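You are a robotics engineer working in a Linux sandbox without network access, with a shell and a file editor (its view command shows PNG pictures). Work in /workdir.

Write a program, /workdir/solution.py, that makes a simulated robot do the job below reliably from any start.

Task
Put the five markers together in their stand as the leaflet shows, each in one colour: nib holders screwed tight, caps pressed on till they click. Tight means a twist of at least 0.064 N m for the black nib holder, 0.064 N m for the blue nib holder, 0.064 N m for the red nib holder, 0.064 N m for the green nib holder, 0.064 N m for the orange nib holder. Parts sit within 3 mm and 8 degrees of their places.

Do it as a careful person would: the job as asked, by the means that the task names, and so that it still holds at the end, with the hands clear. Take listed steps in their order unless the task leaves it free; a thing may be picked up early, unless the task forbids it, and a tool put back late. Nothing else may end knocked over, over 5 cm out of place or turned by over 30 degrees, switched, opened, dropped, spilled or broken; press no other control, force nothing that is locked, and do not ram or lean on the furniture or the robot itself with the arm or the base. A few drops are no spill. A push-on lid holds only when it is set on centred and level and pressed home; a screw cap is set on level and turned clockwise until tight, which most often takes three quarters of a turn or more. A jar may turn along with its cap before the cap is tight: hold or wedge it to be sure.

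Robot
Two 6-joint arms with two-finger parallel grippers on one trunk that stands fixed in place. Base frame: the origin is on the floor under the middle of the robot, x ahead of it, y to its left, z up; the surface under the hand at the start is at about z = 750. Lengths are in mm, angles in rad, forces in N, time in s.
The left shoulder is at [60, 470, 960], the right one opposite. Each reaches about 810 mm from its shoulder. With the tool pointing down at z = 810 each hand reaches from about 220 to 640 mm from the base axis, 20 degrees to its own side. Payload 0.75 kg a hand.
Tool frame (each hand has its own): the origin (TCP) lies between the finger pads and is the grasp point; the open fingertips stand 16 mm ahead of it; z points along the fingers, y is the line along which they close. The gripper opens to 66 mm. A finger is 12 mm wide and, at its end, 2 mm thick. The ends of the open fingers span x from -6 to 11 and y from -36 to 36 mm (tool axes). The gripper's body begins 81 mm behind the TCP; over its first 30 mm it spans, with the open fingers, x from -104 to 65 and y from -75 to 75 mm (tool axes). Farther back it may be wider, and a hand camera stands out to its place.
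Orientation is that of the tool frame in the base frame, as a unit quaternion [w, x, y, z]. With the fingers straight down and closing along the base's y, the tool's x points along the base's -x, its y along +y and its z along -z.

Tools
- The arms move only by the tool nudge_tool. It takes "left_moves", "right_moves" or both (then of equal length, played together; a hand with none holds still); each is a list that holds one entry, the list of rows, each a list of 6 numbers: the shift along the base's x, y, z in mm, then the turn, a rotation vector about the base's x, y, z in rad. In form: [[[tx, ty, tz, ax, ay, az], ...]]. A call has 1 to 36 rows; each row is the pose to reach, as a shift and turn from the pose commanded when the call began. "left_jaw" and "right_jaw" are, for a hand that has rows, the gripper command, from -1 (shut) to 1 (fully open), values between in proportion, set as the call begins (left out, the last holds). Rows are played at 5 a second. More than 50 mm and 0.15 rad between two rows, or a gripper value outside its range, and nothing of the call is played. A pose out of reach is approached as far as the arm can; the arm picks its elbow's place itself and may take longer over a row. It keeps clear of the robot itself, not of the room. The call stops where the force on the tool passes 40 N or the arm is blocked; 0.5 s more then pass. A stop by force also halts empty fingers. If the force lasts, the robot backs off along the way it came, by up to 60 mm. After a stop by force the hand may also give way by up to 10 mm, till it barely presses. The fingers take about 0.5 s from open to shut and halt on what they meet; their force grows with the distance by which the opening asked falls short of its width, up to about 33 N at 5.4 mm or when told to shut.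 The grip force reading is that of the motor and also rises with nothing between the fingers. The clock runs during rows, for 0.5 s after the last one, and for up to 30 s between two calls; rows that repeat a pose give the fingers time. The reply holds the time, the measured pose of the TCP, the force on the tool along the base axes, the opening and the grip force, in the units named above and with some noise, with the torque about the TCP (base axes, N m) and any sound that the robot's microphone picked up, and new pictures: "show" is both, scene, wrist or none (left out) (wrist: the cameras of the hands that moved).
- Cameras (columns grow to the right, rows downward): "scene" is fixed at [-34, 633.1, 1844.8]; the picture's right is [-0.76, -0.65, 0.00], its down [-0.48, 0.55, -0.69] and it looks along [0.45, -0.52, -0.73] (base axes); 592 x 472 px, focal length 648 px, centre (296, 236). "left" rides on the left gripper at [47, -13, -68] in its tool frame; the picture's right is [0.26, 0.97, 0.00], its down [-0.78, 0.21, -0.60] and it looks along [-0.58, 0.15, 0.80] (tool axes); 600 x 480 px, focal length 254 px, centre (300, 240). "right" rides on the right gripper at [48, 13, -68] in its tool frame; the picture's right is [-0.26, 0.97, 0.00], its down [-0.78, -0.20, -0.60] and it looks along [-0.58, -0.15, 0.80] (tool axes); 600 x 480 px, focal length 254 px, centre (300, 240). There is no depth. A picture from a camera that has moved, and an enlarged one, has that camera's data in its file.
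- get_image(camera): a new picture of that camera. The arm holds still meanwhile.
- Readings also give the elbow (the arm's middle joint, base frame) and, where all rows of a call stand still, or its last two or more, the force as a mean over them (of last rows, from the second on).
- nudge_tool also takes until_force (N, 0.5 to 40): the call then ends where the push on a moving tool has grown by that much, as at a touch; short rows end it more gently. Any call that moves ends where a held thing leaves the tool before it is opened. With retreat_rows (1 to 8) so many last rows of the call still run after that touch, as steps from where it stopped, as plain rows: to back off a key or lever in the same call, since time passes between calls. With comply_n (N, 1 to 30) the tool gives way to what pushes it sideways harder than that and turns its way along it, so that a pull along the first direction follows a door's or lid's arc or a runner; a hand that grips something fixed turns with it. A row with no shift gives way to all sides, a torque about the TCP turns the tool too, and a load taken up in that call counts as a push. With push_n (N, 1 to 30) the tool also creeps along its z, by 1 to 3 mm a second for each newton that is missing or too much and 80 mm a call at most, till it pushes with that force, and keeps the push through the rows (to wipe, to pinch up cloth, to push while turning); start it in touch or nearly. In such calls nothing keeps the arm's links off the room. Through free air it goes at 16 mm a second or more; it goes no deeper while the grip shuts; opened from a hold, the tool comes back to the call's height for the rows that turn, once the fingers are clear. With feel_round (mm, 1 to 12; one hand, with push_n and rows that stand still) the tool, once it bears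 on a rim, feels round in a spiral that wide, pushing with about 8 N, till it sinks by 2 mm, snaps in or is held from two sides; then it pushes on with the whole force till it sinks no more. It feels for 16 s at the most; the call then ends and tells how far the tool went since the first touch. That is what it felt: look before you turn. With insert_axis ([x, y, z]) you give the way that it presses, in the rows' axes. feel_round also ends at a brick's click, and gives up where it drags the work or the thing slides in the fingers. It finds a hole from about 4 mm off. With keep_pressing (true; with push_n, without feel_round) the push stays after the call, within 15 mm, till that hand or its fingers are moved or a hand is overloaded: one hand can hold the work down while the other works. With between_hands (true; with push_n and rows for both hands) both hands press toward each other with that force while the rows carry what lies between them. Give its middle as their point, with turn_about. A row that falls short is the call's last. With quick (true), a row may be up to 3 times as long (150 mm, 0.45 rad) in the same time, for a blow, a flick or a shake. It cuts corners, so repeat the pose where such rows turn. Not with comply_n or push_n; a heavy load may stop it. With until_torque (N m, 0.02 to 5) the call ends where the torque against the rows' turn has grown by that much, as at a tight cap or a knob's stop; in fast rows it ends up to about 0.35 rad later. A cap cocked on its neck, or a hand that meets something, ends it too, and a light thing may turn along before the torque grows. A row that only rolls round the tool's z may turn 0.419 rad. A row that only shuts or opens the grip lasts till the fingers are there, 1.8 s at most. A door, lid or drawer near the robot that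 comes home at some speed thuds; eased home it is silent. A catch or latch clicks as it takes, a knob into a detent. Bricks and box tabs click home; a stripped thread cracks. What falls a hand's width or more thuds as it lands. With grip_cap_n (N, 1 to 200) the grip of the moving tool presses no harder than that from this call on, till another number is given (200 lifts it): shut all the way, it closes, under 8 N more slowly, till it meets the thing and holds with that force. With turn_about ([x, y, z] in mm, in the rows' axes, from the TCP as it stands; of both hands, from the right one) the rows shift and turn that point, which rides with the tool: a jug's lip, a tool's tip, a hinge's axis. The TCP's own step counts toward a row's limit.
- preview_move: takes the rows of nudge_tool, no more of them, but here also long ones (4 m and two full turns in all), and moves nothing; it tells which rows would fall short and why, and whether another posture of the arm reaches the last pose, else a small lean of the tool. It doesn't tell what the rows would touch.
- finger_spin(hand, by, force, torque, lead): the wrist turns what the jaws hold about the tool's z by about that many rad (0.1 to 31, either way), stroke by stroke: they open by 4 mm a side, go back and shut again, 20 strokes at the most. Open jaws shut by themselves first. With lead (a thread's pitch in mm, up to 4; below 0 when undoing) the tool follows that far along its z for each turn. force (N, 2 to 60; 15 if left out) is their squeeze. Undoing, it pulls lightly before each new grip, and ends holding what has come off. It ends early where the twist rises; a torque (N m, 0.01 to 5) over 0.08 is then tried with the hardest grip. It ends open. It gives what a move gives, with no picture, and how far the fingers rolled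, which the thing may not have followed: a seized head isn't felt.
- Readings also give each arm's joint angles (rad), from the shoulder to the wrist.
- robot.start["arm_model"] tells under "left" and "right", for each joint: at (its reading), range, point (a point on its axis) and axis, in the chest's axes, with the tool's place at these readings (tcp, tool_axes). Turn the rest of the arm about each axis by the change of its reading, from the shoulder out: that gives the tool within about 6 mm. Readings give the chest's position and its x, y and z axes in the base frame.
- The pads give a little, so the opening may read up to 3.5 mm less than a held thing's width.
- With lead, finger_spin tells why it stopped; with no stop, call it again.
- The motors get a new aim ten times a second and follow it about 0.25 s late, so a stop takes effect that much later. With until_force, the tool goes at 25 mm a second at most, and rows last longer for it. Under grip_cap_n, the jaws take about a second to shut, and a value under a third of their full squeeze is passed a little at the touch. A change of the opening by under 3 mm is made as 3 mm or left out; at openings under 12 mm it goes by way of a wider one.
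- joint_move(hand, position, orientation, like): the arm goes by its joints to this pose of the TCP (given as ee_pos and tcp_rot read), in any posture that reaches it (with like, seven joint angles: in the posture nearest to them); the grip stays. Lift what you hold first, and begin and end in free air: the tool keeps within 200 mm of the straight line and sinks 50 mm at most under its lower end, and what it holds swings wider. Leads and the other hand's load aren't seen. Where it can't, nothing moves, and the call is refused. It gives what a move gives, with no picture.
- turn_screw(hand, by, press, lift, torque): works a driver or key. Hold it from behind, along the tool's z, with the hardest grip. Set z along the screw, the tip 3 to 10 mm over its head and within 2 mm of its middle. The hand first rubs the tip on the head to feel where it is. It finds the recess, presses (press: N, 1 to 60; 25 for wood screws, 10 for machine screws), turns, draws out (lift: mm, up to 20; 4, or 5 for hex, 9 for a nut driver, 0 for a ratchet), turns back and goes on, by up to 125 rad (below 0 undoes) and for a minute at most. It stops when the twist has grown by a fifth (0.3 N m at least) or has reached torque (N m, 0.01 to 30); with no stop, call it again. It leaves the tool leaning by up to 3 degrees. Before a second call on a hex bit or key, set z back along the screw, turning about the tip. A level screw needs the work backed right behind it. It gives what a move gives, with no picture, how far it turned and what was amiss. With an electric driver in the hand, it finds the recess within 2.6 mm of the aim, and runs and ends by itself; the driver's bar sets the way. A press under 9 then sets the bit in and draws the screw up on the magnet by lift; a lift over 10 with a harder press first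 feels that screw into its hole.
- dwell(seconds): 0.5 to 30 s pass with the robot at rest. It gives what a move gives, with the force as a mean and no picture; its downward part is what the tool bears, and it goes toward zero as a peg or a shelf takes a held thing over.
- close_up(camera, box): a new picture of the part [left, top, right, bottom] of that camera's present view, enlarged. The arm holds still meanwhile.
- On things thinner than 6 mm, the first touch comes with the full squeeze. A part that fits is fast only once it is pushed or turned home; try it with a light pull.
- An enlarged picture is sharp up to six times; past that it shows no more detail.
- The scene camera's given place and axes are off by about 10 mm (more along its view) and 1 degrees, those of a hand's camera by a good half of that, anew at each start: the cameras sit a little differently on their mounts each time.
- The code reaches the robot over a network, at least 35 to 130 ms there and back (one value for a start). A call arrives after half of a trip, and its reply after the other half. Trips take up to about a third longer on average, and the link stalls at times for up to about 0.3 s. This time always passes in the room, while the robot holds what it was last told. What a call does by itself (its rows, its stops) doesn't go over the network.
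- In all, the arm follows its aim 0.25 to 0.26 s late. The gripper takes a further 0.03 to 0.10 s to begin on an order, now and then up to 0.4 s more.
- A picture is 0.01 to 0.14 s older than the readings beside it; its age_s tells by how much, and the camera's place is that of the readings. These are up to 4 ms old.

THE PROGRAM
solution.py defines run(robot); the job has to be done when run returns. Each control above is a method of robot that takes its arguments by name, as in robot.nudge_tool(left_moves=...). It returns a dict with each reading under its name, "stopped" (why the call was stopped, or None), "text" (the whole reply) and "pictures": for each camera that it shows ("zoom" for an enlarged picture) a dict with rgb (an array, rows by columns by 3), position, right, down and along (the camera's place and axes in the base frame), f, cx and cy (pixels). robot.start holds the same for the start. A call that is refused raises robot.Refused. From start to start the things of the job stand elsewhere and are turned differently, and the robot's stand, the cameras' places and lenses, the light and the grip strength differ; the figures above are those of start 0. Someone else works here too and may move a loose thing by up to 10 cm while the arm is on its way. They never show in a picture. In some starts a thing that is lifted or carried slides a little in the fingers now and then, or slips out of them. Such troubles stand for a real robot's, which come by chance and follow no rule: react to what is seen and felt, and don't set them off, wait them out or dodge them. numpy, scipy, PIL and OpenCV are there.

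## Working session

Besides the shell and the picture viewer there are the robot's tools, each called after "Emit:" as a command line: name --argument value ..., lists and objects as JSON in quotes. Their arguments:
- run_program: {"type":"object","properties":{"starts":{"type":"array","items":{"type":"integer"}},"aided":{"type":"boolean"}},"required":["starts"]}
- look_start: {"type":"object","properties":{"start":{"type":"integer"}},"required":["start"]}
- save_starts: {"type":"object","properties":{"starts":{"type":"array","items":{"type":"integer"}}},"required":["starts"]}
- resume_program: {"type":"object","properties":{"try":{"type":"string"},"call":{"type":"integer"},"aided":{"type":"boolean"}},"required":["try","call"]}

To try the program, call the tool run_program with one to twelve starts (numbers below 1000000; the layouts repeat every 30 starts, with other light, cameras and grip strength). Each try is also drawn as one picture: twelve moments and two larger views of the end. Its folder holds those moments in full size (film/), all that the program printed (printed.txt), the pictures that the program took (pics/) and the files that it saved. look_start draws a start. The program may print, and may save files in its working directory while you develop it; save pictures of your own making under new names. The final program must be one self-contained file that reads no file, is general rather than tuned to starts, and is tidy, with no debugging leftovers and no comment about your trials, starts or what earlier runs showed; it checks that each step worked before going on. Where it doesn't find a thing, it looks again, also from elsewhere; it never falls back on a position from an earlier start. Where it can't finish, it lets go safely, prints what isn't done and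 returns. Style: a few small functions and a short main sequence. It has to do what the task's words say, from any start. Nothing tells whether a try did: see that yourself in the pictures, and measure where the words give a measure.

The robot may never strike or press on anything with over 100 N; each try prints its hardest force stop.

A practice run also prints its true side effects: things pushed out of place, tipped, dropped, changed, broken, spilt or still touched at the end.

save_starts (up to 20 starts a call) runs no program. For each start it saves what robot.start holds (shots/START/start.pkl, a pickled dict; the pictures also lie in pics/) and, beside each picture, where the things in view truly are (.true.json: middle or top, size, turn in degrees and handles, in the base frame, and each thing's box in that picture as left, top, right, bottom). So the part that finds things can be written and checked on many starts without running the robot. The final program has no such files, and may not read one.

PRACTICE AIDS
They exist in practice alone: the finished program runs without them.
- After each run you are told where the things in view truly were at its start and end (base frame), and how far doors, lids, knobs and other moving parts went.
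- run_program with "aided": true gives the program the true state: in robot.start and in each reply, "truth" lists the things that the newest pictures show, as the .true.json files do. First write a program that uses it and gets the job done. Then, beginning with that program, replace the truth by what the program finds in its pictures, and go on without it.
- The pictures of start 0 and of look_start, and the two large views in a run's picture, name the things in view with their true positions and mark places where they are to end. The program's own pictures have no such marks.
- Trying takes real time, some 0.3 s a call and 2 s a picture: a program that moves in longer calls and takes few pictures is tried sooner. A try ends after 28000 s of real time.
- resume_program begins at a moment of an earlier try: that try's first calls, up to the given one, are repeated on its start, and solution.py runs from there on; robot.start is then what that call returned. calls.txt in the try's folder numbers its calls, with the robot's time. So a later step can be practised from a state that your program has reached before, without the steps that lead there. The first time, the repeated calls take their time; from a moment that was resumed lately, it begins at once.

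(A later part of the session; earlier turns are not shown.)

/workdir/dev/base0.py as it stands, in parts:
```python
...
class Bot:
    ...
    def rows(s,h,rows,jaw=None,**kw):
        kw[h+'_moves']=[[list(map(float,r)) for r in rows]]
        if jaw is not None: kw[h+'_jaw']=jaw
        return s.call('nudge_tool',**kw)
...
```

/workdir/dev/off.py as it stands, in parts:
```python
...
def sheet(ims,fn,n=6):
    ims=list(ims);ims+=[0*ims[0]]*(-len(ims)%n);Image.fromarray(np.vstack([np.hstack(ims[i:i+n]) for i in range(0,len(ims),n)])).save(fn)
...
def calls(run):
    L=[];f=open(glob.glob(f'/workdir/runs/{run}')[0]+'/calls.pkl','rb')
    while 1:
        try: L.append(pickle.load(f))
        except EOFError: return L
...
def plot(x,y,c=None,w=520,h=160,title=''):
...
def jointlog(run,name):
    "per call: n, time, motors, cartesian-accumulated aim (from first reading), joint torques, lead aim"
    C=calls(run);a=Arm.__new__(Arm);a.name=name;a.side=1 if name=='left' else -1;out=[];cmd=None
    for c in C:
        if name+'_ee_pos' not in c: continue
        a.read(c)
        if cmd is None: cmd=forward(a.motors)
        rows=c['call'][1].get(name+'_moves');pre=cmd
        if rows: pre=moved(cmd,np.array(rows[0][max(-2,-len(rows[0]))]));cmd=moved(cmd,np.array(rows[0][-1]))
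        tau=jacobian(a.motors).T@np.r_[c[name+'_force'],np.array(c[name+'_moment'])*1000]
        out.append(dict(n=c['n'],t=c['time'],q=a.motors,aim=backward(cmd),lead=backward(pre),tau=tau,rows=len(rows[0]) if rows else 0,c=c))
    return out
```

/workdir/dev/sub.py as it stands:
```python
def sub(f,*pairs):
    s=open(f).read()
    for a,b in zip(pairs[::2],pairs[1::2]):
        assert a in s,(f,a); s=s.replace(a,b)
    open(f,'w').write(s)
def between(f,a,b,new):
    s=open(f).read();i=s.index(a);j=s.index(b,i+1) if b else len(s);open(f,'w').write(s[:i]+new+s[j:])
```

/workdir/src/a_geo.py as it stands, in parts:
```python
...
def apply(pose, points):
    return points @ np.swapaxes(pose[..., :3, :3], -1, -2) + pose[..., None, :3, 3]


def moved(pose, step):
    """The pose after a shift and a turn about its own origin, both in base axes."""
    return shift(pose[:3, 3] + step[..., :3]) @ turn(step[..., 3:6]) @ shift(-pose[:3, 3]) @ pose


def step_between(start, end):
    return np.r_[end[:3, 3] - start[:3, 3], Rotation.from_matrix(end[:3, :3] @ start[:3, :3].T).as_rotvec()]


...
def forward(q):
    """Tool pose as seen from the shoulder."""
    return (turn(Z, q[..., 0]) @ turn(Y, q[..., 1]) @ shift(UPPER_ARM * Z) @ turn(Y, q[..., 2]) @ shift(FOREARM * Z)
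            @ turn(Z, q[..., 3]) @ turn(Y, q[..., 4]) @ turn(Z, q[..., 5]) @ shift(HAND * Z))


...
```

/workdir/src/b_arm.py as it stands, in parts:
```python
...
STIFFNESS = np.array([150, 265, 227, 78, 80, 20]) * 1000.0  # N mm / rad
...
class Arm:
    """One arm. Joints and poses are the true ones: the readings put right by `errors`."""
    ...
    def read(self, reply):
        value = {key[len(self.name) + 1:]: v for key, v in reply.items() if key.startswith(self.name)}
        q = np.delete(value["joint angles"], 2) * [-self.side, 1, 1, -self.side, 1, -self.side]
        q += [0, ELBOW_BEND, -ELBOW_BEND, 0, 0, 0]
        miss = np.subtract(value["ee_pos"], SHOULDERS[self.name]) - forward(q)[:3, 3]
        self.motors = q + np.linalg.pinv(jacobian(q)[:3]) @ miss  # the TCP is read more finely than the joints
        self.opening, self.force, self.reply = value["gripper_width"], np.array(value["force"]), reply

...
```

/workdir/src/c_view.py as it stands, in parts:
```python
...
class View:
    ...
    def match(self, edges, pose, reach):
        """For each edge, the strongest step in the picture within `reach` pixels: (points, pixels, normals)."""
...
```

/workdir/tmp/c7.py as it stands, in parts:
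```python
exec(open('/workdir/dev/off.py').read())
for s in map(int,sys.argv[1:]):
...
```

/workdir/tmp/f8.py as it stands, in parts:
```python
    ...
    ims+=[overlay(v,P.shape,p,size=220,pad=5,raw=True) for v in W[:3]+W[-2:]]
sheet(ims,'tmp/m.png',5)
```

```bash
cd /workdir && sed -n '76,92p;184,208p;256,280p;404,428p;455,464p;528,540p' tmp/l.txt | cut -c1-130
```

```text
[364] #27 fit_mouth 0.61 [0. -0. 0. -0. -0. -0.1] [0.5 -0.5 -0.1] [0.1 0. -0.5]
[364] #28 fit_load 0.73 like 0.71 [0.2 -0.1 0.3 0.1 -0.8 0.1]
[366] lower 1 [-1.9 6.9 -1.4] [1.2 1. 0.2] 
[371] lower 5 [3.2 1.7 2.7] [1.4 -0.2 -0.2] ! BLOCKED [-8.6 12.1 11.8]
[371] ! TROUBLE blue barrel it did not go in
[376] stop final [0. 58. 10.] q [-0.9 1. 1. 0.6 0.8 -1.2] cost [1.] open 21.2
[382] #29 fit_mouth 0.62 [0. -0. 0. -0. -0. -0.] [-0.2 -0.3 -0.2] [-0.5 0.1 -0.6]
[382] #30 fit_load 0.66 like 0.65 [-1.4 1.2 0.1 1. 1.7 -0.5]
[386] lower 3 [-0.2 1.4 -0.2] [0.7 1. 0. ] 
[393] lower 7 [4.4 -1.7 1.5] [-0.2 -0.6 -0.1] ! BLOCKED [7.5 -8.8 9.9]
[393] ! TROUBLE blue barrel it did not go in
[398] stop final [0. 58. 10.] q [-0.9 1. 1. 0.6 0.8 -1.2] cost [1.] open 21.2
[404] #31 fit_mouth 0.70 [-0. 0. 0. 0. 0. -0.] [0.4 -0.3 -0.1] [-0.8 -0.1 -0.6]
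[404] #32 fit_load 0.64 like 0.65 [-2.9 0.1 0.7 0.1 3.3 -0.1]
[410] lower 5 [-1.2 0.4 -1. ] [0.2 0.2 0.1] 
[411] lower 1 [-0.7 0.4 0.6] [0.2 0.1 0.1] 
[415] lower 4 [0. -0.2 0.6] [0.3 0.1 0. ] 
[734] == orange cartridge t 1218 wall 1097 cpu 91
[734] grasp left tilt 33 q [-0.7 0.7 1.6 0.7 0.9 -1.9] cost [0.5] [-57.9 261. 4. ]
[737] #67 sighting 0.97 like 0.70 [-0.7 1.4 -0.2 0. 0. 0. ]
[740] #68 sighting 0.96 like 0.77 [0.1 0.1 0. 0.1 -0.1 -0. ]
[746] lower 5 [-0.3 0.5 0.1] [0. 0.3 0.2] 
[748] stop RELAY [-188.9 -0.6 0. ] q [-0.9 0.8 1.3 -0.7 0.8 1.5] cost [0.4] open 10.0
[755] #69 fit_load 0.20 like 0.59 [-0.1 0. 0.2 0.3 0.1 -0. ]
[755] #70 fit_load 0.20 like 0.00 [-0.2 -0.1 -1.6 -0.7 1. -0. ]
[755] #71 fit_load 0.17 like 0.56 [-0.1 1.1 -1. 1.8 -0.7 -0.1]
[755] #72 fit_load 0.17 like 0.00 [-0.2 -0.3 -1.2 -1. 0.3 0. ]
[755] #73 fit_load 0.43 like 0.59 [-0.3 1.5 -1.2 1.8 0.7 0.3]
[755] #74 fit_load 0.17 like 0.00 [0.3 0.2 2.7 1.5 -0.3 -0.1]
[755] #75 fit_load 0.20 like 0.00 [-0.1 -0.6 3.4 0.6 -0.3 -0. ]
[755] #76 fit_load 0.00 like 0.00 [0. 0. -0. -0. -0. 0.]
[755] #77 fit_load 0.20 like 0.59 [-0.1 -1.1 3.7 0.2 -0. 0. ]
[755] #78 fit_load 0.17 like 0.00 [0.1 -0.1 3.1 1.2 -0.2 -0. ]
[759] lower 3 [-1.8 3.3 0.7] [0.5 0.8 0.5] 
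[762] grasp right tilt 33 q [1.2 0.9 1.2 -0.7 1. 1.6] cost [0.5] [-188.9 -0.6 0. ]
[766] #79 sighting 0.02 like 0.04 [-0.7 1.8 -0.2 0. 0. 0. ]
[766] ! TROUBLE orange cartridge it is not where it was
[769] ! search orange cartridge
[782] cand orange cartridge 1s 0.66 [-171.1 63. 6.1] axis[-0.3 -1. -0. ]
[791] #80 sighting 0.61 like 0.68 [0.2 0.6 -0.1 -0.3 0.1 -0.1]
[791] #81 sighting 0.98 like 0.86 [-0.2 -0.4 0. -0.2 0.1 -0.1]
[791] ! found [-194.4 -11.9 5.9] axis[0.3 1. -0. ]
[945] lower 1 [-0.1 -1.8 -0.3] [-0.9 0.8 -0.6] 
[950] lower 5 [0.1 1.2 0.5] [-0.2 0.5 -0.6] 
[953] stroke left tilt 25 deg 112.5 cost 2.7
[957] #98 sighting 0.89 like 0.72 [-0. 1. 1.7 0.1 0.1 0. ]
[960] #99 sighting 0.89 like 0.78 [-0.1 0. -0.1 0. 0. 0. ]
[967] lower 6 [0.1 0. 0.8] [-0.4 -0.3 -0.1] 
[969] turn [0.9 0.4 4.7] [1.2 2.1 2. ] -112 22.0 21.8 
[973] turn [1.9 0.9 6.3] [0.6 -2.5 4.8] -113 21.6 20.8 
[977] turn [0.8 -0.5 2.2] [0.7 -0.6 0.6] -113 22.4 22.4 
[981] turn [24.4 23.2 5.1] [-21.5 -27.3 2.2] -118 0.6 0.0 
[985] turn [0.8 -3.2 2.7] [-32.9 -24.9 -10.3] -115 0.0 0.0 
[989] turn [-1.8 11.4 -12.4] [0.1 12.6 -10.8] -26 23.2 21.6 TWIST -0.06
[993] ! STOPPED stopped in row 17 (left hand): the held thing left the tool; the commanded pose is now the measured one
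[993] ! TROUBLE blue nib holder stopped in row 17 (left hand): the held thing left the tool; the commanded pose is now the measure
[997] stroke left tilt 25 deg 105.0 cost 2.3
[1000] #100 sighting 0.13 like 0.09 [-0. 0.7 0.4 0.2 0.1 -0. ]
[1000] ! TROUBLE blue nib holder it is not where it was
[1002] ! search blue nib holder
[1011] #101 search 0.20 like 0.04 [2.3 -0.4 -2.3 -0.6 -0.9 0. ]
[1023] cand blue nib holder 1s
[1036] cand blue nib holder 1s 0.32 [95.6 161. 22.8] axis[0.7 0.7 -0. ]
[1045] #102 sighting 0.03 like 0.00 [0.6 -1.7 0.7 -1.1 1.3 2.1]
[1045] #103 sighting 0.01 like 0.00 [2.1 -1.7 1.4 1.2 -1.4 -2.5]
[1055] #104 sighting 0.08 like 0.00 [0.2 -0.5 -0.4 -0.9 1. 0.1]
[1055] #105 sighting 0.03 like 0.00 [-2.7 1.5 -2.4 -2.2 2.6 4.8]
[1839] ! found [150.8 -172.6 17.2] axis[-0.1 1. -0.3]
[1839] grasp right tilt -110 q [0.5 1.3 0.5 -0.2 0.8 1.9] cost [4.5] [150.8 -172.6 17.2] axis[-0.1 1. -0.3]
[1842] #200 sighting 0.85 like 0.80 [-0.8 0.8 1.7 -1.6 -0.3 -0.7]
[1845] #201 sighting 0.76 like 0.85 [0.1 -0.1 -0.7 0.5 0. 0. ]
[1850] lower 4 [-0.4 -0.1 -0.1] [-0.4 0.8 -0.1] 
[1852] stop RELAY [-188.9 -12.6 11.6] axis[0. 1. 0.] q [1. 0.9 1.3 0.3 0.7 2.3] cost [1.] open 21.8
[1858] #202 fit_load 0.83 like 0.36 [-0.6 -0.9 -0.7 0.3 0. 0.4]
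[1863] lower 4 [0.1 -0.9 -0.2] [-0.7 0.5 -0.3] 
[1866] grasp left tilt 70 q [-1. 0.9 1.3 -0.3 0.6 -2.3] cost [1.4] [-188.9 -12.6 11.6] axis[0. 1. 0.]
[1870] #203 sighting 0.28 like 0.19 [-1.5 -0.5 -2.1 1.5 0. 1.4]
[1870] ! TROUBLE red nib holder it is not where it was
[1873] ! search red nib holder
[1885] cand red nib holder 0s 0.82 [-194. -12.5 10.7] axis[0. 1. 0.]
[1894] #204 sighting 0.83 like 0.89 [-0.2 0.1 1. -0.4 0. -0.1]
[1894] #205 sighting 0.43 like 0.63 [-0.1 -0.4 0.1 -3.6 0.1 -0.3]
[1894] ! found [-194.1 -12.4 11.7] axis[0. 1. -0.]
[1894] grasp left tilt 70 q [-1. 0.9 1.4 -0.4 0.6 -2.3] cost [1.4] [-194.1 -12.4 11.7] axis[0. 1. -0.]
[1897] #206 sighting 0.84 like 0.81 [0.1 -0.2 0.6 -0.2 0. 0. ]
[1900] #207 sighting 0.79 like 0.87 [0.1 -0.1 -0.1 0.1 -0. -0. ]
[1906] lower 5 [-0.6 1.7 -0.2] [0.2 -0.2 0.2] 
[1908] stop final [0. 0. 96.] q [-1.1 1.1 1. 1.5 1. -2. ] cost [1.5] open 20.4
[1914] #208 fit_mouth 0.20 like -0.04 [0. 0.3 -0. 0.3 -0.2 -1.1] [0.6 -1.2 1.6] [0.7 0.6 0.9]
[1920] ! TROUBLE red nib holder its place is not where it was
[1925] stop final [0. 0. 96.] q [-1.1 1.1 1. 1.5 1. -2. ] cost [1.5] open 20.4
[1932] #209 fit_mouth 0.22 like -0.01 [0.5 0.1 0. -0.1 -0.7 5.3] [0.7 -0.7 1. ] [-0.2 -0.7 -1.3]
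[2093] == green nib holder t 3844 wall 3593 cpu 222
[2093] grasp right tilt 47 q [0.4 1.3 0.7 0.9 0.9 -1.5] cost [2.4] [92.3 -107.5 -0.1]
[2097] #218 sighting 0.95 like 0.75 [-0. 0.1 0.3 -0.1 0.1 -0. ]
[2100] #219 sighting 0.86 like 0.80 [-0.1 -0.1 -0. -0.1 0.1 -0. ]
[2106] lower 5 [0.7 -0.7 0.2] [-0. -0.1 -0.2] 
[2108] stop final [0. -58. 96.] q [0.5 1. 1. 0.9 0.9 -1.5] cost [1.] open 21.8
[2111] heard thud
[2115] #220 fit_mouth 0.20 like 0.01 [0.1 -0.8 0. -1.1 -0.5 -1.9] [1.5 -1.2 -0.3] [1.2 0.9 1.7]
[2121] ! TROUBLE green nib holder its place is not where it was
[2128] stop final [-7.1 -42.8 96. ] q [0.6 0.9 1.1 0.9 0.7 -1.5] cost [1.] open 21.8
[2341] == black cap t 4339 wall 4236 cpu 230
[2341] grasp right tilt 25 q [0.3 1. 1.1 -0.3 0.7 0.7] cost [0.7] [110.4 -336. 7.7]
[2344] #236 sighting 0.92 like 0.64 [-0.2 0.6 0.6 0.2 -0.1 0. ]
[2347] #237 sighting 0.89 like 0.72 [-0.2 -0.2 -0.1 -0. 0. 0. ]
[2352] lower 4 [0.6 -0.7 -0.1] [-0.2 0.9 -0.1] 
[2354] stop RELAY [-188.9 -0.6 0. ] q [0.9 0.9 1.3 0.5 0.7 -1.1] cost [0.8] open 19.6
[2361] #238 fit_load 0.96 like 0.64 [0.9 -0.1 -0. -0. -0.4 0. ]
[2367] lower 5 [0. 0.1 0.7] [0.1 -0.2 -0.1] 
[2370] grasp left tilt 33 q [-1.2 0.9 1.3 0.8 0.7 -1.6] cost [0.8] [-188.9 -0.6 0. ]
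[2374] #239 sighting 0.79 like 0.61 [-0.5 0.7 -0.4 -0. 0.2 0. ]
[2377] #240 sighting 0.78 like 0.67 [-0.1 0. 0. 0. 0.2 -0. ]
[2382] lower 4 [-210.3 34.1 97. ] [78.8 -35.5 -71.8] ! BLOCKED [1.2 6.6 7.6]
[2383] ! TROUBLE black cap the fingers missed it
```

View /workdir/runs/020_start11/film.png

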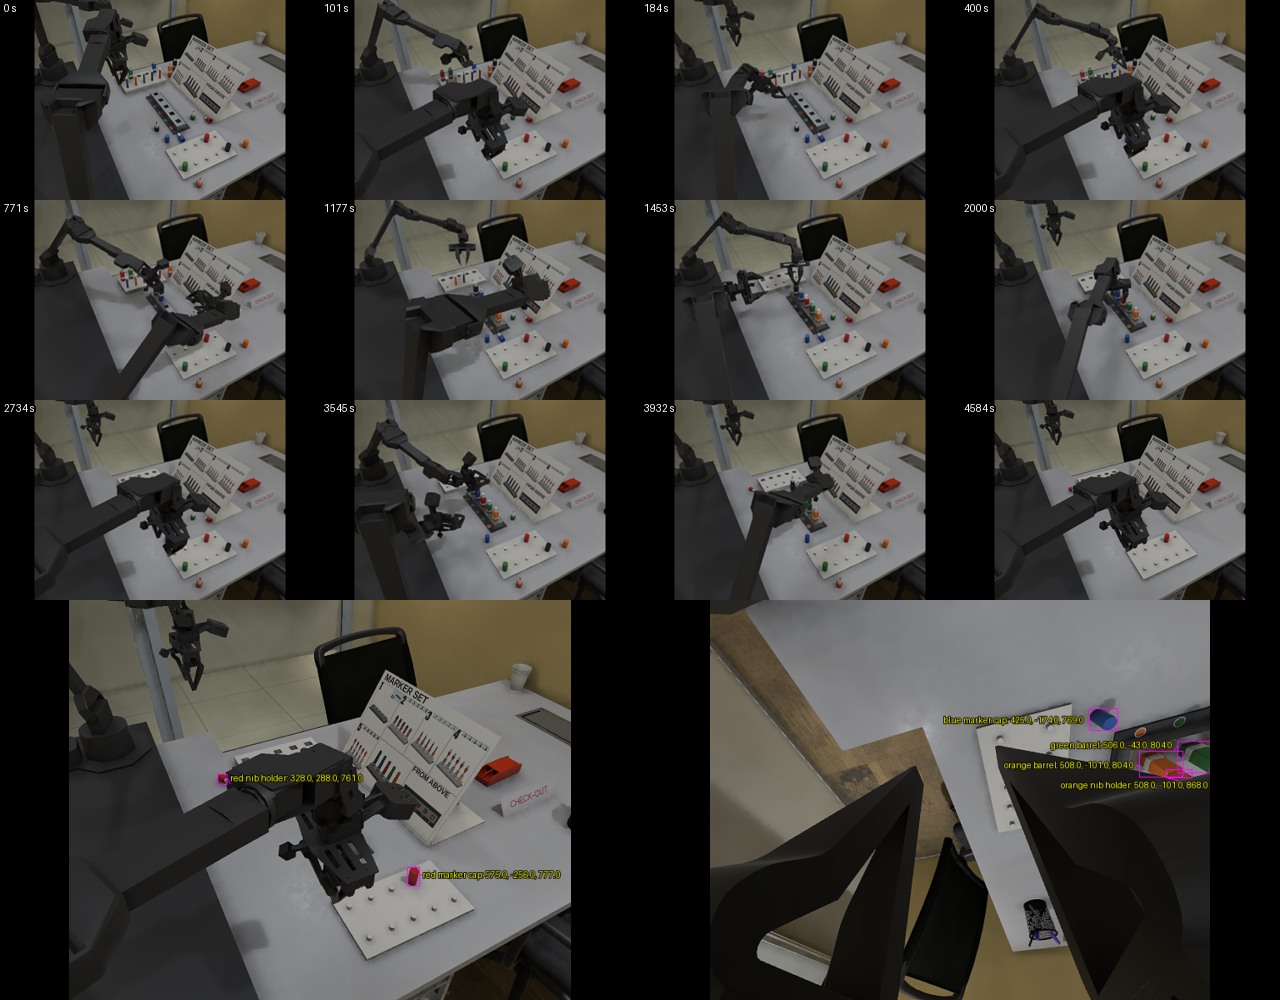

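```bash
cd /workdir && cat > tmp/j.py <<'E'
exec(open('/workdir/dev/off.py').read())
run=os.path.basename(sorted(glob.glob(f'/workdir/runs/{sys.argv[1]}'))[-1]);name=sys.argv[2];L=jointlog(run,name)
N=[]
for a in sys.argv[3:]: N+=range(int(a.split('-')[0]),int(a.split('-')[-1])+1)
for i,e in enumerate(L):
    if e['n'] in N:
        c=e['c'];t=c['text'].split('\n')[0][:230]
        print(e['n'],f"{e['t']-L[i-1]['t']:.1f}s",c['call'][0][:5],e['rows'],e['q'],np.int32((e['aim']-e['q'])*1000),c[name+'_gripper_width'],np.int32(c[name+'_force']),t if not t.startswith('time') else '')
E
python tmp/j.py 020_start11 left 975-986 2375-2383; python tmp/j.py 020_start0 left 10-15
python - <<'E'
exec(open('/workdir/dev/off.py').read())
print(calls('020_start11')[979]['text'])
import collections,re
for r in ('020_start11','020_start5'):
  print(collections.Counter(re.sub(r'[-\d.]+','#',l) for c in calls(r) for l in c['text'].split('\n') if not re.match(r'(left_|right_|time|chest)',l)).most_common(12))
E
```

```text
975 4.2s nudge 18 [-0.86  1.13  0.57  0.42  1.27 -1.26] [  292   369  -569 -1046   757  3240] 36.8 [-16  19  -1] 
976 1.6s nudge 3 [-0.86  1.13  0.57  0.42  1.27 -1.27] [  293   369  -568 -1048   756  3244] 22.4 [-9 12  0] 
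977 4.7s nudge 17 [-0.61  1.12  0.6  -0.42  1.24  1.14] [ -274   397  -598   970   893 -3444] 22.4 [ 1 -1  6] 
978 1.2s nudge 3 [-0.61  1.16  0.53 -0.43  1.31  1.11] [ -271   351  -528   961   841 -3405] 37.4 [-23  14  -2] 
979 4.2s nudge 18 [-0.81  1.13  0.57  0.45  1.27 -1.24] [  238   371  -571 -1068   761  3210] 37.6 [14 -3  6] 
980 2.5s nudge 3 [-0.82  1.13  0.57  0.44  1.27 -1.29] [  243   372  -566 -1066   763  3263] 0.6 [12 -4  4] 
981 5.1s nudge 18 [-0.68  1.13  0.58 -0.39  1.25  1.09] [ -266   403  -581   938   924 -3426] 0.0 [10 -7  5] 
982 1.1s nudge 3 [-0.74  1.17  0.5  -0.39  1.32  1.02] [ -250   347  -495   914   882 -3357] 37.0 [-20  16   0] 
983 4.2s nudge 18 [-0.88  1.15  0.54  0.42  1.28 -1.26] [  260   367  -541 -1079   721  3216] 36.8 [-4 13  2] 
984 2.1s nudge 3 [-0.87  1.15  0.54  0.42  1.29 -1.27] [  245   368  -544 -1080   719  3223] 0.0 [-2 12  2] 
985 4.0s nudge 17 [-0.69  1.11  0.65 -0.39  1.22  1.1 ] [ -241   423  -650   944   942 -3435] 0.0 [-7  1  2] 
986 1.2s nudge 3 [-0.7   1.13  0.6  -0.38  1.26  1.03] [ -284   413  -600   904   942 -3380] 36.8 [-13  14   5] 
2375 0.8s nudge 25 [-1.89  0.81  1.57  1.17  1.37 -0.46] [ 1143  1102 -1566 -3154   541  -308] 35.4 [ 3 11  8] 
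2376 1.1s dwell 0 [-1.88  0.81  1.57  1.17  1.37 -0.46] [ 1143  1102 -1565 -3154   541  -309] 35.4 [ 3 11  7] 
2378 0.8s nudge 17 [-1.88  0.81  1.57  1.17  1.37 -0.46] [ 1061  1173 -1565  1595   775   528] 35.4 [2 7 7] 
2379 0.8s nudge 1 [-1.89  0.81  1.57  1.17  1.37 -0.46] [ 1062  1174 -1565  1595   777   527] 35.4 [1 7 7] 
2380 0.7s nudge 1 [-1.89  0.81  1.56  1.17  1.37 -0.46] [ 1062  1175 -1564  1595   777   526] 35.4 [1 7 8] 
2381 0.8s nudge 1 [-1.89  0.81  1.56  1.17  1.37 -0.46] [ 1062  1176 -1564  1595   778   526] 35.4 [0 6 7] 
2382 0.7s nudge 1 [-1.89  0.81  1.56  1.17  1.37 -0.46] [ 1062  1177 -1564  1594   779   525] 35.4 [1 6 7] 
2383 4.0s nudge 17 [-2.38  0.54  1.61  1.1   1.31  1.42] [ 1637  1372 -1614 -3085   600 -2186] 0.0 [-2 -1 -8] 
11 8.0s nudge 35 [-0.59  1.34  0.14 -0.58  1.43 -0.37] [  -3   36 -143    9   64  -29] 66.1 [ 1 -1 -5] 
12 1.1s dwell 0 [-0.59  1.34  0.14 -0.58  1.43 -0.37] [  -3   36 -142    9   64  -29] 66.1 [ 0  0 -5] 
14 4.8s nudge 19 [-0.95  1.36 -0.14  0.13  1.61  1.02] [  -4 -288  546   25 -324  -41] 66.1 [ 18 -25  10] 
15 3.9s nudge 18 [-1.24  1.38 -0.14  0.64  1.58  2.33] [   4 -367  818   86 -459 -290] 66.1 [  5 -16   0] 
time: 1664.8
left_ee_pos: [539.8, 84.1, 870.6]
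left_tcp_rot: [0.227, -0.159, 0.96, 0.043]
left_force: [14.0, -3.2, 6.0]
left_moment: [0.21, 0.73, -0.2]
left_gripper_width: 37.6
left_grasp_force: 0.4
left_joint angles: [0.812, 0.937, 0.0, 0.768, -0.445, 1.269, 1.237]
left_elbow: [251.1, 268.8, 1089.0]
right_ee_pos: [300.4, -379.5, 1033.1]
right_tcp_rot: [0.004, 0.01, 1.0, -0.002]
right_force: [1.9, -0.3, -1.0]
right_moment: [-0.06, 0.01, 0.0]
right_gripper_width: 37.2
right_grasp_force: 0.0
right_joint angles: [0.367, -0.337, 0.0, 2.007, -0.007, 1.466, 0.384]
right_elbow: [20.2, -484.9, 1263.0]
left joints allow a turn about the tool's z of: [4.189, -1.745]
chest position: [0.2, 0.1, 960.0]
chest axes: [[1.0, 0.0, -0.0001], [0.0, 1.0, -0.0001], [0.0001, 0.0001, 1.0]]
[("left joints allow a turn about the tool's z of: [#, #]", 740), ("right joints allow a turn about the tool's z of: [#, #]", 662), ('# times; it has an f, cx and cy of its own', 333), ('taken', 206), ("left hand out of reach, approached as far as the arm can: row # (row #: the arm would meet the robot's body; short by # mm and # rad)", 15), ("right hand out of reach, approached as far as the arm can: row # (row #: the arm would meet the robot's body; short by # mm and # rad)", 5), ('stopped in row # (right hand): the torque grew by the amount asked; the commanded pose is now the measured one', 5), ('stopped in row # (left hand): the torque grew by the amount asked; the commanded pose is now the measured one', 3), ('heard: snap', 3), ('left hand out of reach, approached as far as the arm can: row # (row #: the arm is stretched; short by # mm and # rad)', 2), ('stopped in row # (left hand): the held thing left the tool; the commanded pose is now the measured one', 1), ('heard: thud', 1)]
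[("right joints allow a turn about the tool's z of: [#, #]", 579), ("left joints allow a turn about the tool's z of: [#, #]", 501), ('# times; it has an f, cx and cy of its own', 122), ('taken', 36), ('stopped in row # (right hand): the torque grew by the amount asked; the commanded pose is now the measured one', 6), ('stopped in row # (left hand): the torque grew by the amount asked; the commanded pose is now the measured one', 5), ('heard: snap', 5), ("right hand out of reach, approached as far as the arm can: row # (row #: the arm would meet the robot's body; short by # mm and # rad)", 2), ("left hand out of reach, approached as far as the arm can: row # (row #: the arm would meet the robot's body; short by # mm and # rad)", 2)]
```

```bash
cd /workdir && cat > tmp/k.py <<'E'
exec(open('/workdir/dev/off.py').read())
import re
for r in sys.argv[1:]:
  r=os.path.basename(r);C=calls(r)
  for c in C:
    for l in c['text'].split('\n'):
      if 'out of reach' in l:
        a=Arm.__new__(Arm);a.name=l.split()[0];a.side=1 if a.name=='left' else -1;a.read(c)
        print(r[4:],c['n'],a.name,len(c['call'][1][a.name+'_moves'][0]),l.split('can: ')[1][-62:],a.motors,np.int32(c[a.name+'_ee_pos']),np.int32(c[('left' if a.side<0 else 'right')+'_ee_pos']))
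E
python tmp/k.py 020_start11 020_start5 020_start0; python - <<'E'
import pickle
s=pickle.load(open('/workdir/shots/0/start.pkl','rb'))
for j in s['arm_model']['left']['joints']: print(j)
E
```

```text
start11 115 left 17 (row 17: the arm is stretched; short by 11.0 mm and 0.017 rad) [-0.97  1.21  0.11  0.3   1.65 -2.27] [452   1 954] [ 302 -376 1028]
start11 147 left 26  arm would meet the robot's body; short by 5.0 mm and 0.0 rad) [-1.29  0.54  2.28  2.36  0.94 -1.84] [281 118 864] [ 302 -382 1032]
start11 750 right 22 m would meet the robot's body; short by 15.0 mm and 0.122 rad) [ 0.85  0.37  2.01  0.38  1.24 -1.49] [ 163 -248  860] [324  -1 857]
start11 751 right 21 m would meet the robot's body; short by 20.0 mm and 0.105 rad) [ 1.47  0.93  1.13 -0.51  1.67 -1.83] [199 -70 858] [324  -1 857]
start11 1300 left 33  (row 23: the arm is stretched; short by 4.0 mm and 0.122 rad) [-0.77  1.16  0.07  0.05  1.54 -1.9 ] [523  35 994] [ 298 -377 1031]
start11 1416 left 21 rm would meet the robot's body; short by 5.0 mm and 0.035 rad) [-1.65  0.67  1.84  0.67  1.52 -2.32] [162 215 856] [ 301 -378 1021]
start11 1554 left 14 m would meet the robot's body; short by 17.0 mm and 0.087 rad) [ 1.39  0.56  2.07 -0.55  1.46  0.13] [192 620 855] [ 299 -377 1025]
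start11 1557 left 33 rm would meet the robot's body; short by 8.0 mm and 0.122 rad) [ 1.4   0.56  2.07 -0.55  1.46  0.13] [192 620 855] [ 299 -377 1025]
start11 1868 left 33 rm would meet the robot's body; short by 3.0 mm and 0.017 rad) [-1.69  0.89  1.32  1.02  1.33 -0.95] [169  -2 862] [ 302 -376 1027]
start11 1927 right 20 m would meet the robot's body; short by 13.0 mm and 0.105 rad) [ 0.89  0.21  2.28 -0.34  1.04  2.19] [ 216 -368  841] [508  -2 909]
start11 1982 right 19 rm would meet the robot's body; short by 11.0 mm and 0.07 rad) [ 0.97  0.36  2.16 -0.3   1.13  1.88] [ 212 -341  832] [508  -3 909]
start11 2057 right 19 rm would meet the robot's body; short by 8.0 mm and 0.052 rad) [ 0.79  0.17  2.27 -0.13  1.06  2.16] [ 200 -361  845] [508  -1 906]
start11 2357 left 27 rm would meet the robot's body; short by 6.0 mm and 0.017 rad) [-1.88  0.8   1.57  1.17  1.36 -0.46] [106  31 875] [326  -8 806]
start11 2372 left 22 m would meet the robot's body; short by 15.0 mm and 0.087 rad) [-1.89  0.8   1.57  1.17  1.37 -0.46] [106  31 874] [ 302 -375 1029]
start11 2375 left 25 rm would meet the robot's body; short by 12.0 mm and 0.07 rad) [-1.89  0.81  1.57  1.17  1.37 -0.46] [106  31 874] [ 302 -375 1029]
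start11 2378 left 17 m would meet the robot's body; short by 16.0 mm and 0.122 rad) [-1.88  0.81  1.57  1.17  1.37 -0.46] [106  31 874] [ 302 -375 1029]
start11 2379 left 1  arm would meet the robot's body; short by 3.0 mm and 0.0 rad) [-1.89  0.81  1.57  1.17  1.37 -0.46] [106  31 874] [ 302 -375 1029]
start11 2380 left 1  arm would meet the robot's body; short by 4.0 mm and 0.0 rad) [-1.89  0.81  1.56  1.17  1.37 -0.46] [106  31 874] [ 302 -375 1029]
start11 2381 left 1  arm would meet the robot's body; short by 4.0 mm and 0.0 rad) [-1.89  0.81  1.56  1.17  1.37 -0.46] [106  31 874] [ 302 -375 1029]
start11 2382 left 1  arm would meet the robot's body; short by 4.0 mm and 0.0 rad) [-1.89  0.81  1.56  1.17  1.37 -0.46] [106  30 874] [ 302 -375 1029]
start11 2402 left 24 rm would meet the robot's body; short by 14.0 mm and 0.14 rad) [-1.37  0.71  1.57  0.76  0.94  2.33] [254  60 831] [ 302 -376 1028]
start11 2405 left 8 m would meet the robot's body; short by 26.0 mm and 0.105 rad) [-1.38  0.71  1.57  0.76  0.94  2.33] [254  62 828] [ 302 -376 1028]
start5 499 right 23 rm would meet the robot's body; short by 4.0 mm and 0.035 rad) [ 0.78  0.36  2.07  0.47  1.17 -1.52] [ 163 -250  851] [322   0 850]
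start5 500 right 23 m would meet the robot's body; short by 19.0 mm and 0.087 rad) [ 1.52  1.08  0.87 -0.73  1.73 -2.21] [213 -13 866] [322   0 851]
start5 1168 left 27 m would meet the robot's body; short by 20.0 mm and 0.035 rad) [-1.77  1.11  0.93  1.06  1.59 -0.25] [132 -48 876] [331  -4 810]
start5 1181 left 20 m would meet the robot's body; short by 15.0 mm and 0.105 rad) [-1.72  1.09  0.96  1.    1.51 -0.36] [153 -46 863] [ 304 -377 1030]Traceback (most recent call last):
  File "<stdin>", line 3, in <module>
KeyError: 'joints'
```

```bash
cd /workdir && python - <<'E'
exec(open('dev/sub.py').read())
sub('dev/off.py',"        tau=jacobian","        if c.get('stopped') and name in c['stopped']: cmd=forward(a.motors)\n        if name+' hand out of reach' in c['text']: cmd=forward(a.motors)\n        tau=jacobian")
E
python tmp/j.py 020_start11 left 955-990 | cut -c1-130; python - <<'E'
import pickle
s=pickle.load(open('/workdir/shots/0/start.pkl','rb'))
print(str(s['arm_model']['left'])[:1500])
E
```

```text
955 5.8s nudge 26 [-0.87  1.14  0.35  0.39  1.49 -1.14] [  8 -50  93  -9 -51 -19] 37.0 [-12  14  -2] 
956 1.0s dwell 0 [-0.87  1.14  0.35  0.39  1.49 -1.14] [  8 -50  93  -9 -51 -19] 37.0 [-5  5  0] 
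958 1.9s nudge 6 [-0.87  1.13  0.53  0.42  1.34 -1.24] [  8 -40  42 -10 -28  -9] 37.0 [-6  8 -4] 
959 1.1s dwell 0 [-0.87  1.13  0.53  0.42  1.34 -1.24] [  8 -39  48 -10 -31  -9] 37.0 [-9 11 -3] 
961 1.2s nudge 3 [-0.87  1.13  0.53  0.42  1.33 -1.24] [  6 -21  52  -8 -27 -10] 37.0 [ 4 -5  4] 
962 0.8s nudge 1 [-0.86  1.13  0.54  0.42  1.31 -1.25] [  6 -20  45  -7 -22  -9] 37.0 [ 6 -7  3] 
963 0.7s nudge 1 [-0.86  1.13  0.55  0.42  1.31 -1.25] [  6 -18  42  -8 -23  -9] 37.0 [ 0 -1  2] 
964 0.8s nudge 1 [-0.86  1.13  0.55  0.42  1.3  -1.25] [  5 -14  43  -7 -24  -8] 37.0 [0 0 3] 
965 0.7s nudge 1 [-0.87  1.13  0.56  0.42  1.29 -1.26] [  5 -12  38  -8 -20  -7] 37.0 [ 3 -5  4] 
966 0.8s nudge 1 [-0.87  1.13  0.57  0.42  1.28 -1.26] [  6 -10  36  -9 -18  -6] 37.0 [ 3 -3  5] 
967 0.7s nudge 1 [-0.86  1.13  0.57  0.42  1.27 -1.26] [  5  -8  35  -8 -18  -8] 37.0 [ 2 -3  4] 
968 1.2s nudge 3 [-0.86  1.13  0.57  0.42  1.28 -1.26] [  6 -39  51  -9 -34 -10] 22.0 [-4  3 -2] 
969 4.3s nudge 17 [-0.61  1.14  0.56 -0.41  1.29  1.12] [ -3 -35  66  11 -44   9] 21.8 [-15   9  -1] 
970 1.2s nudge 3 [-0.6   1.19  0.43 -0.43  1.4   1.08] [ -1 -37  73  11 -50  18] 36.8 [-24  15  -1] 
971 4.1s nudge 18 [-0.86  1.13  0.57  0.42  1.28 -1.27] [  4 -28  46  -9 -31 -10] 36.8 [-11  13   0] 
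972 1.8s nudge 3 [-0.86  1.13  0.57  0.42  1.28 -1.27] [  4 -28  47  -9 -31 -10] 21.6 [-2  3  0] 
973 4.4s nudge 17 [-0.62  1.13  0.57 -0.41  1.27  1.13] [ -2 -28  78  18 -49  10] 20.8 [ 7 -6  7] 
974 1.1s nudge 3 [-0.61  1.17  0.49 -0.43  1.34  1.1 ] [  0 -31  61  11 -46  13] 36.8 [-20  13   0] 
975 4.2s nudge 18 [-0.86  1.13  0.57  0.42  1.27 -1.26] [  3 -24  47  -4 -29 -14] 36.8 [-16  19  -1] 
976 1.6s nudge 3 [-0.86  1.13  0.57  0.42  1.27 -1.27] [  3 -25  49  -6 -30 -10] 22.4 [-9 12  0] 
977 4.7s nudge 17 [-0.61  1.12  0.6  -0.42  1.24  1.14] [ -5 -28  72  18 -46   7] 22.4 [ 1 -1  6] 
978 1.2s nudge 3 [-0.61  1.16  0.53 -0.43  1.31  1.11] [  0 -38  76  10 -57  17] 37.4 [-23  14  -2] 
979 4.2s nudge 18 [-0.81  1.13  0.57  0.45  1.27 -1.24] [-51 -21  45 -26 -22 -45] 37.6 [14 -3  6] 
980 2.5s nudge 3 [-0.82  1.13  0.57  0.44  1.27 -1.29] [-46 -21  50 -23 -21   7] 0.6 [12 -4  4] 
981 5.1s nudge 18 [-0.68  1.13  0.58 -0.39  1.25  1.09] [ -8 -21  72  18 -37  -9] 0.0 [10 -7  5] 
982 1.1s nudge 3 [-0.74  1.17  0.5  -0.39  1.32  1.02] [ -1 -22  48  14 -41   7] 37.0 [-20  16   0] 
983 4.2s nudge 18 [-0.88  1.15  0.54  0.42  1.28 -1.26] [-34 -21  55 -24 -25 -45] 36.8 [-4 13  2] 
984 2.1s nudge 3 [-0.87  1.15  0.54  0.42  1.29 -1.27] [-49 -20  52 -25 -27 -38] 0.0 [-2 12  2] 
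985 4.0s nudge 17 [-0.69  1.11  0.65 -0.39  1.22  1.1 ] [ 17 -27  56  20 -46   2] 0.0 [-7  1  2] 
986 1.2s nudge 3 [-0.7   1.13  0.6  -0.38  1.26  1.03] [-33 -24  73  10 -50  11] 36.8 [-13  14   5] 
987 4.1s nudge 18 [-0.86  1.14  0.59  0.42  1.28 -1.29] [-36 -30  39 -21 -33 -20] 37.8 [3 1 0] 
988 1.9s nudge 3 [-0.86  1.14  0.59  0.42  1.29 -1.29] [-44 -29  32 -25 -39 -20] 23.2 [2 4 0] 
989 1.8s nudge 18 [-0.8   1.    0.85  0.3   1.   -0.81] [0 0 0 0 0 0] 21.6 [-14  15   0] 
990 2.2s nudge 3 [-0.8   1.    0.85  0.3   1.   -0.81] [ 0  0  0 -1 -1  1] 37.6 [ 2 -3  0] 
{'at': [0.89082, 0.20508, 0.0, 1.41162, 0.00227, 1.54043, 0.88698], 'range': [[-3.05433, 3.05433], [-1.81514, 1.22173], [0.0, 0.0], [0.03491, 3.10669], [-3.05433, 3.05433], [-1.8326, 2.19911], [-3.05433, 3.05433]], 'point': [[60.0, 470.0, -48.0], [60.0, 470.0, 0.0], [60.0, 470.0, 0.0], [135.1, 377.2, 281.6], [260.7, 221.8, 272.4], [323.5, 144.2, 267.8], [322.3, 145.3, 163.1]], 'axis': [[0.0, 0.0, -1.0], [0.7775, 0.6288, 0.0], [0.0, 0.0, 0.0], [0.7775, 0.6288, 0.0], [-0.6282, 0.7767, 0.0459], [0.7775, 0.6289, -0.0022], [0.0115, -0.0106, 0.9999]], 'slides': [False, False, False, False, False, False, False], 'tcp': [321.3, 146.3, 68.1], 'tool_axes': [[-0.9999, 0.0029, 0.0107], [0.003, 0.9999, 0.0106], [-0.0107, 0.0106, -0.9999]]}
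```

```bash
cd /workdir && cat > tmp/d1.py <<'E'
exec(open('/workdir/dev/off.py').read())
run=os.path.basename(sorted(glob.glob(f'/workdir/runs/{sys.argv[1]}'))[-1]);name=sys.argv[2];L=jointlog(run,name);down=float(sys.argv[3])
np.set_printoptions(precision=1)
for a in sys.argv[4:]:
  lo,hi=map(int,a.split('-'));E=[e for e in L if lo<=e['n']<=hi];T0=forward(E[0]['q']);pt=apply(inv(T0),T0[:3,3]-down*Z)
  for p,e in zip(E,E[1:]):
    c=e['c'];rows=c['call'][1].get(name+'_moves')
    print(e['n'],e['rows'],'cmd',np.array(rows[0][-1][:3]) if rows else '','pos',(apply(forward(e['q']),pt)-apply(T0,pt))[0],'dq',np.int32((e['q']-p['q'])*1000),'lead',np.int32(((e['aim']-e['q'])-(E[0]['aim']-E[0]['q']))*1000),np.int32(c[name+'_force']))
  print()
E
python tmp/d1.py 020_start11 left 64 342-354 363-368 381-390;python tmp/d1.py 020_start5 left 64 198-206; python tmp/d1.py 020_start5 right 64 258-265
```

```text
344 3 cmd [ -2.6   2.2 -15.7] pos [ -2.5  -0.9 -12.9] dq [  2 -19  84  15 -91 -42] lead [ 2  1  6  0 -6 -1] [  7 -10  -1]
345 1 cmd [ 1.1 -1.5 -3. ] pos [ -2.2  -1.  -12.8] dq [ 0  0  1  2 -2 -1] lead [ 1 13 -5 -1 -4  0] [-1  1  1]
346 1 cmd [ 0.9 -1.5 -3. ] pos [ -2.   -1.5 -15.2] dq [ 0  6 -4  0  0 -1] lead [  1  17 -10   0  -5   0] [-12  14   2]
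347 1 cmd [ 0.8 -1.5 -3. ] pos [ -1.1  -2.  -18.6] dq [ 0  9 -5  1 -2 -1] lead [  0  18 -14  -1  -3   0] [-12  13   2]
348 1 cmd [ 0.3 -1.5 -2. ] pos [ -0.3  -3.4 -19.3] dq [ 0  5 -7  0  0  0] lead [  0  20 -14   0  -3  -1] [-12  14   1]
349 1 cmd [-0.2 -0.7 -3. ] pos [ -0.1  -3.7 -22.1] dq [ 0  6 -2  1 -2 -4] lead [ -1  20 -13   0  -4  -1] [-11  13   2]
350 1 cmd [-0.3 -0.6 -2.9] pos [  1.6  -5.2 -21.9] dq [ 0  1  0  4 -8 -7] lead [ -2  23 -11  -1   0   0] [-6  7  4]
351 1 cmd [-1.4  0.4 -3. ] pos [  2.6  -6.1 -22.1] dq [ 0  1  0  4 -5 -8] lead [-4 22  0 -1 -4  0] [-3  5  5]
352 1 cmd [-1.5  0.9 -2.8] pos [  2.7  -6.3 -22.1] dq [ 0  0  0  2  0 -3] lead [ -4  19  13   1 -13  -6] [ 2 -3  6]
353 1 cmd [-1.5  1.  -2.8] pos [  3.1  -6.3 -22.3] dq [-3 -1  8 16 -7 -8] lead [ -2  18  20  -9 -16  -6] [  7 -10   9]
354 1 cmd [-1.5  1.  -2.6] pos [  3.3  -6.2 -22.4] dq [  0  -4  12   8 -11 -10] lead [ -2  21  22 -12 -13  -5] [ 8 -9 10]

365 3 cmd [ 6.4  2.6 -7.8] pos [ 6.7  3.5 -7.1] dq [ 14  18 -10  -3 -12  18] lead [-1  5 -8 -2  9  2] [-2  4  3]
366 1 cmd [ 0.5 -1.5 -3. ] pos [  5.7   5.3 -13.6] dq [ 0 10  0  0  1  0] lead [ -3   3 -15  -1   6   0] [-12  15   1]
367 1 cmd [ 1.1 -1.5 -3. ] pos [  7.4   3.5 -14.2] dq [  0   8 -12   1   1   0] lead [ -2   6 -14  -3   4   0] [-11  14   4]
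368 1 cmd [ 0.1 -1.5 -3. ] pos [  9.3   1.4 -14.1] dq [  0   6 -11   3   0   0] lead [-3  8 -9 -5  3 -3] [-11  14   6]

383 3 cmd [5.5 6.7 2.4] pos [7.8 4.9 5.4] dq [  8 -26  46  44 -45 -38] lead [-1  5  0  9  1 -7] [ 3 -4  1]
384 1 cmd [ 1.  -1.5 -3. ] pos [7.8 4.9 5.3] dq [ 0  0  0  0  0 -2] lead [-1 16 -9 10  1 -6] [-7  8  3]
385 1 cmd [ 1.  -1.5 -3. ] pos [8.2 4.2 1. ] dq [ 0 11 -8  0  0  0] lead [ -1  15 -11   9   0  -7] [-11  13   2]
386 1 cmd [ 0.8 -1.5 -2.9] pos [ 9.3  3.  -2.2] dq [  0  11 -10   0   0   0] lead [ -2  14 -11  10   0  -8] [-12  14   1]
387 1 cmd [ 0.1 -0.9 -3. ] pos [10.2  2.  -4.8] dq [ 0  8 -6  0 -1 -2] lead [-3 13 -7 12 -1 -9] [-12  14   3]
388 1 cmd [-0.4 -0.3 -2.2] pos [10.3  1.8 -4.9] dq [ 0  1 -1  1  0  0] lead [ -3  15  -3  13  -6 -14] [-12  14   4]
389 1 cmd [-0.5 -0.1 -2.1] pos [10.6  1.3 -4.8] dq [ 0  0  0  1 -1  0] lead [ -4  16   0  14  -8 -18] [-10   9   5]
390 1 cmd [-0.7  0.2 -2.1] pos [11.6  0.4 -4.7] dq [ 0  0  0  3 -4 -4] lead [ -4  16   6  13  -8 -20] [-2  1  8]

200 3 cmd [ 1.   1.1 -9.4] pos [ 2.1  0.2 -6.7] dq [  9 -17  61  22 -69 -23] lead [-1  0  9  2 -5 -3] [ 5 -8  1]
201 1 cmd [-0.  -1.5 -3. ] pos [ 2.1  0.4 -7. ] dq [0 0 1 2 0 0] lead [-2  9 -1  1 -4 -4] [-7 11  3]
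202 1 cmd [-0.1 -1.5 -3. ] pos [  1.9   1.2 -11.1] dq [ 0  7 -1  0  0 -4] lead [-4 12 -9  2 -4 -1] [-11  17   2]
203 1 cmd [ 0.1 -1.5 -2. ] pos [  2.8  -0.5 -13.7] dq [  0  10 -11   0   0   0] lead [-5 11 -8  1 -1 -1] [-10  18   1]
204 1 cmd [-0.4 -1.5 -3. ] pos [  3.3  -1.  -14.4] dq [ 0  4 -4  4  0 -2] lead [ -6  16 -12  -2  -1  -2] [-11  18   5]
205 1 cmd [-0.8 -1.5 -3. ] pos [  1.5  -4.1 -18.6] dq [ -5  13 -11   1   2  -3] lead [-3 11 -6 -2 -3 -3] [-9 17  2]
206 2 cmd [ 0.2 -0.3 -5.6] pos [  1.4  -4.6 -23.5] dq [  0   8  -1   2  -4 -11] lead [-3 12 -5  0 -5  0] [-6 11  3]

260 3 cmd [ -5.5  -1.2 -17.7] pos [ -2.6  -1.3 -14.2] dq [ 11 -29 103  -1 -94 -60] lead [ 0  9 -7  0  3 10] [5 2 2]
261 1 cmd [ 1.5  0.2 -3. ] pos [ -2.2  -1.  -14.2] dq [ 0  0  0  0 -1 -1] lead [ -1  19 -14   0   3   9] [-4 -3  2]
262 1 cmd [ 1.5  0.1 -3. ] pos [ -2.5  -1.2 -19. ] dq [ 0  8 -1  1 -2  0] lead [ -2  19 -21   0   5   6] [-14  -9   0]
263 1 cmd [ 1.5  0.2 -2.8] pos [ -2.5  -1.2 -22.3] dq [ 0  7 -3  0  0  1] lead [ -3  21 -25   0   5   3] [-14  -8   1]
264 1 cmd [ 1.5  0.2 -3. ] pos [ -0.4   0.6 -23.6] dq [  0  11 -15   1   1   2] lead [ -4  20 -18   0   3   0] [-16 -11   2]
265 1 cmd [ 1.2 -0.9 -3. ] pos [  1.4  -1.1 -26.7] dq [-3  5  0  0 -4 -5] lead [ -3  20 -20   1   4   0] [-7 -4  3]
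```

```bash
cd /workdir && cat > tmp/d2.py <<'E'
exec(open('/workdir/dev/off.py').read())
ims=[]
for run,name in (('020_start5','left'),('020_start5','right'),('020_start11','left'),('020_start11','right')):
  L=jointlog(run,name);R=[];F=[];S=[]
  for e in L: e['ld']=e['tau']/STIFFNESS*-1
  for p,e in zip(L,L[1:]):
    c=e['c'];rows=c['call'][1].get(name+'_moves')
    if not rows or c.get('stopped') or 'out of reach' in c['text']: continue
    pred=moved(forward(p['q']+p['ld']),np.array(rows[0][-1]));d=step_between(pred,forward(e['q']+e['ld']))*np.repeat([1,1000],3)
    (R if len(rows[0])>3 else S).append(d)
    if len(rows[0])==1 and abs(c[name+'_force'][2])<4: F.append(np.r_[e['q'],(e['q']-p['q'])*1000,e['ld']*1000])
  print(run,name,'long',np.median(np.abs(R),0)*1.48,'short',np.median(np.abs(S),0)*1.48)
  F=np.array(F)
  for j in range(5): ims.append(plot(np.clip(F[:,6+j],-15,15),F[:,12+j],np.clip((F[:,2]-.5)/.3,0,4),w=260,h=170,title=f'{run[4:]} {name} j{j}'))
sheet(ims,'tmp/m.png',5)
E
python tmp/d2.py
```

```text
020_start5 left long [ 4.41  6.57  9.95 26.54 25.12 21.18] short [ 2.61  3.44  4.26  9.97 11.86  9.84]
020_start5 right long [ 5.93  6.63  9.76 24.49 29.54 23.66] short [ 3.04  2.43  4.1   8.95  9.65 10.4 ]
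020_start11 left long [ 5.02  7.25  7.66 25.84 26.63 25.11] short [2.61 3.03 3.83 8.51 9.2  9.74]
020_start11 right long [ 6.26  5.24  6.54 20.84 27.3  23.26] short [ 3.51  2.27  3.5   7.83 11.    8.77]
```

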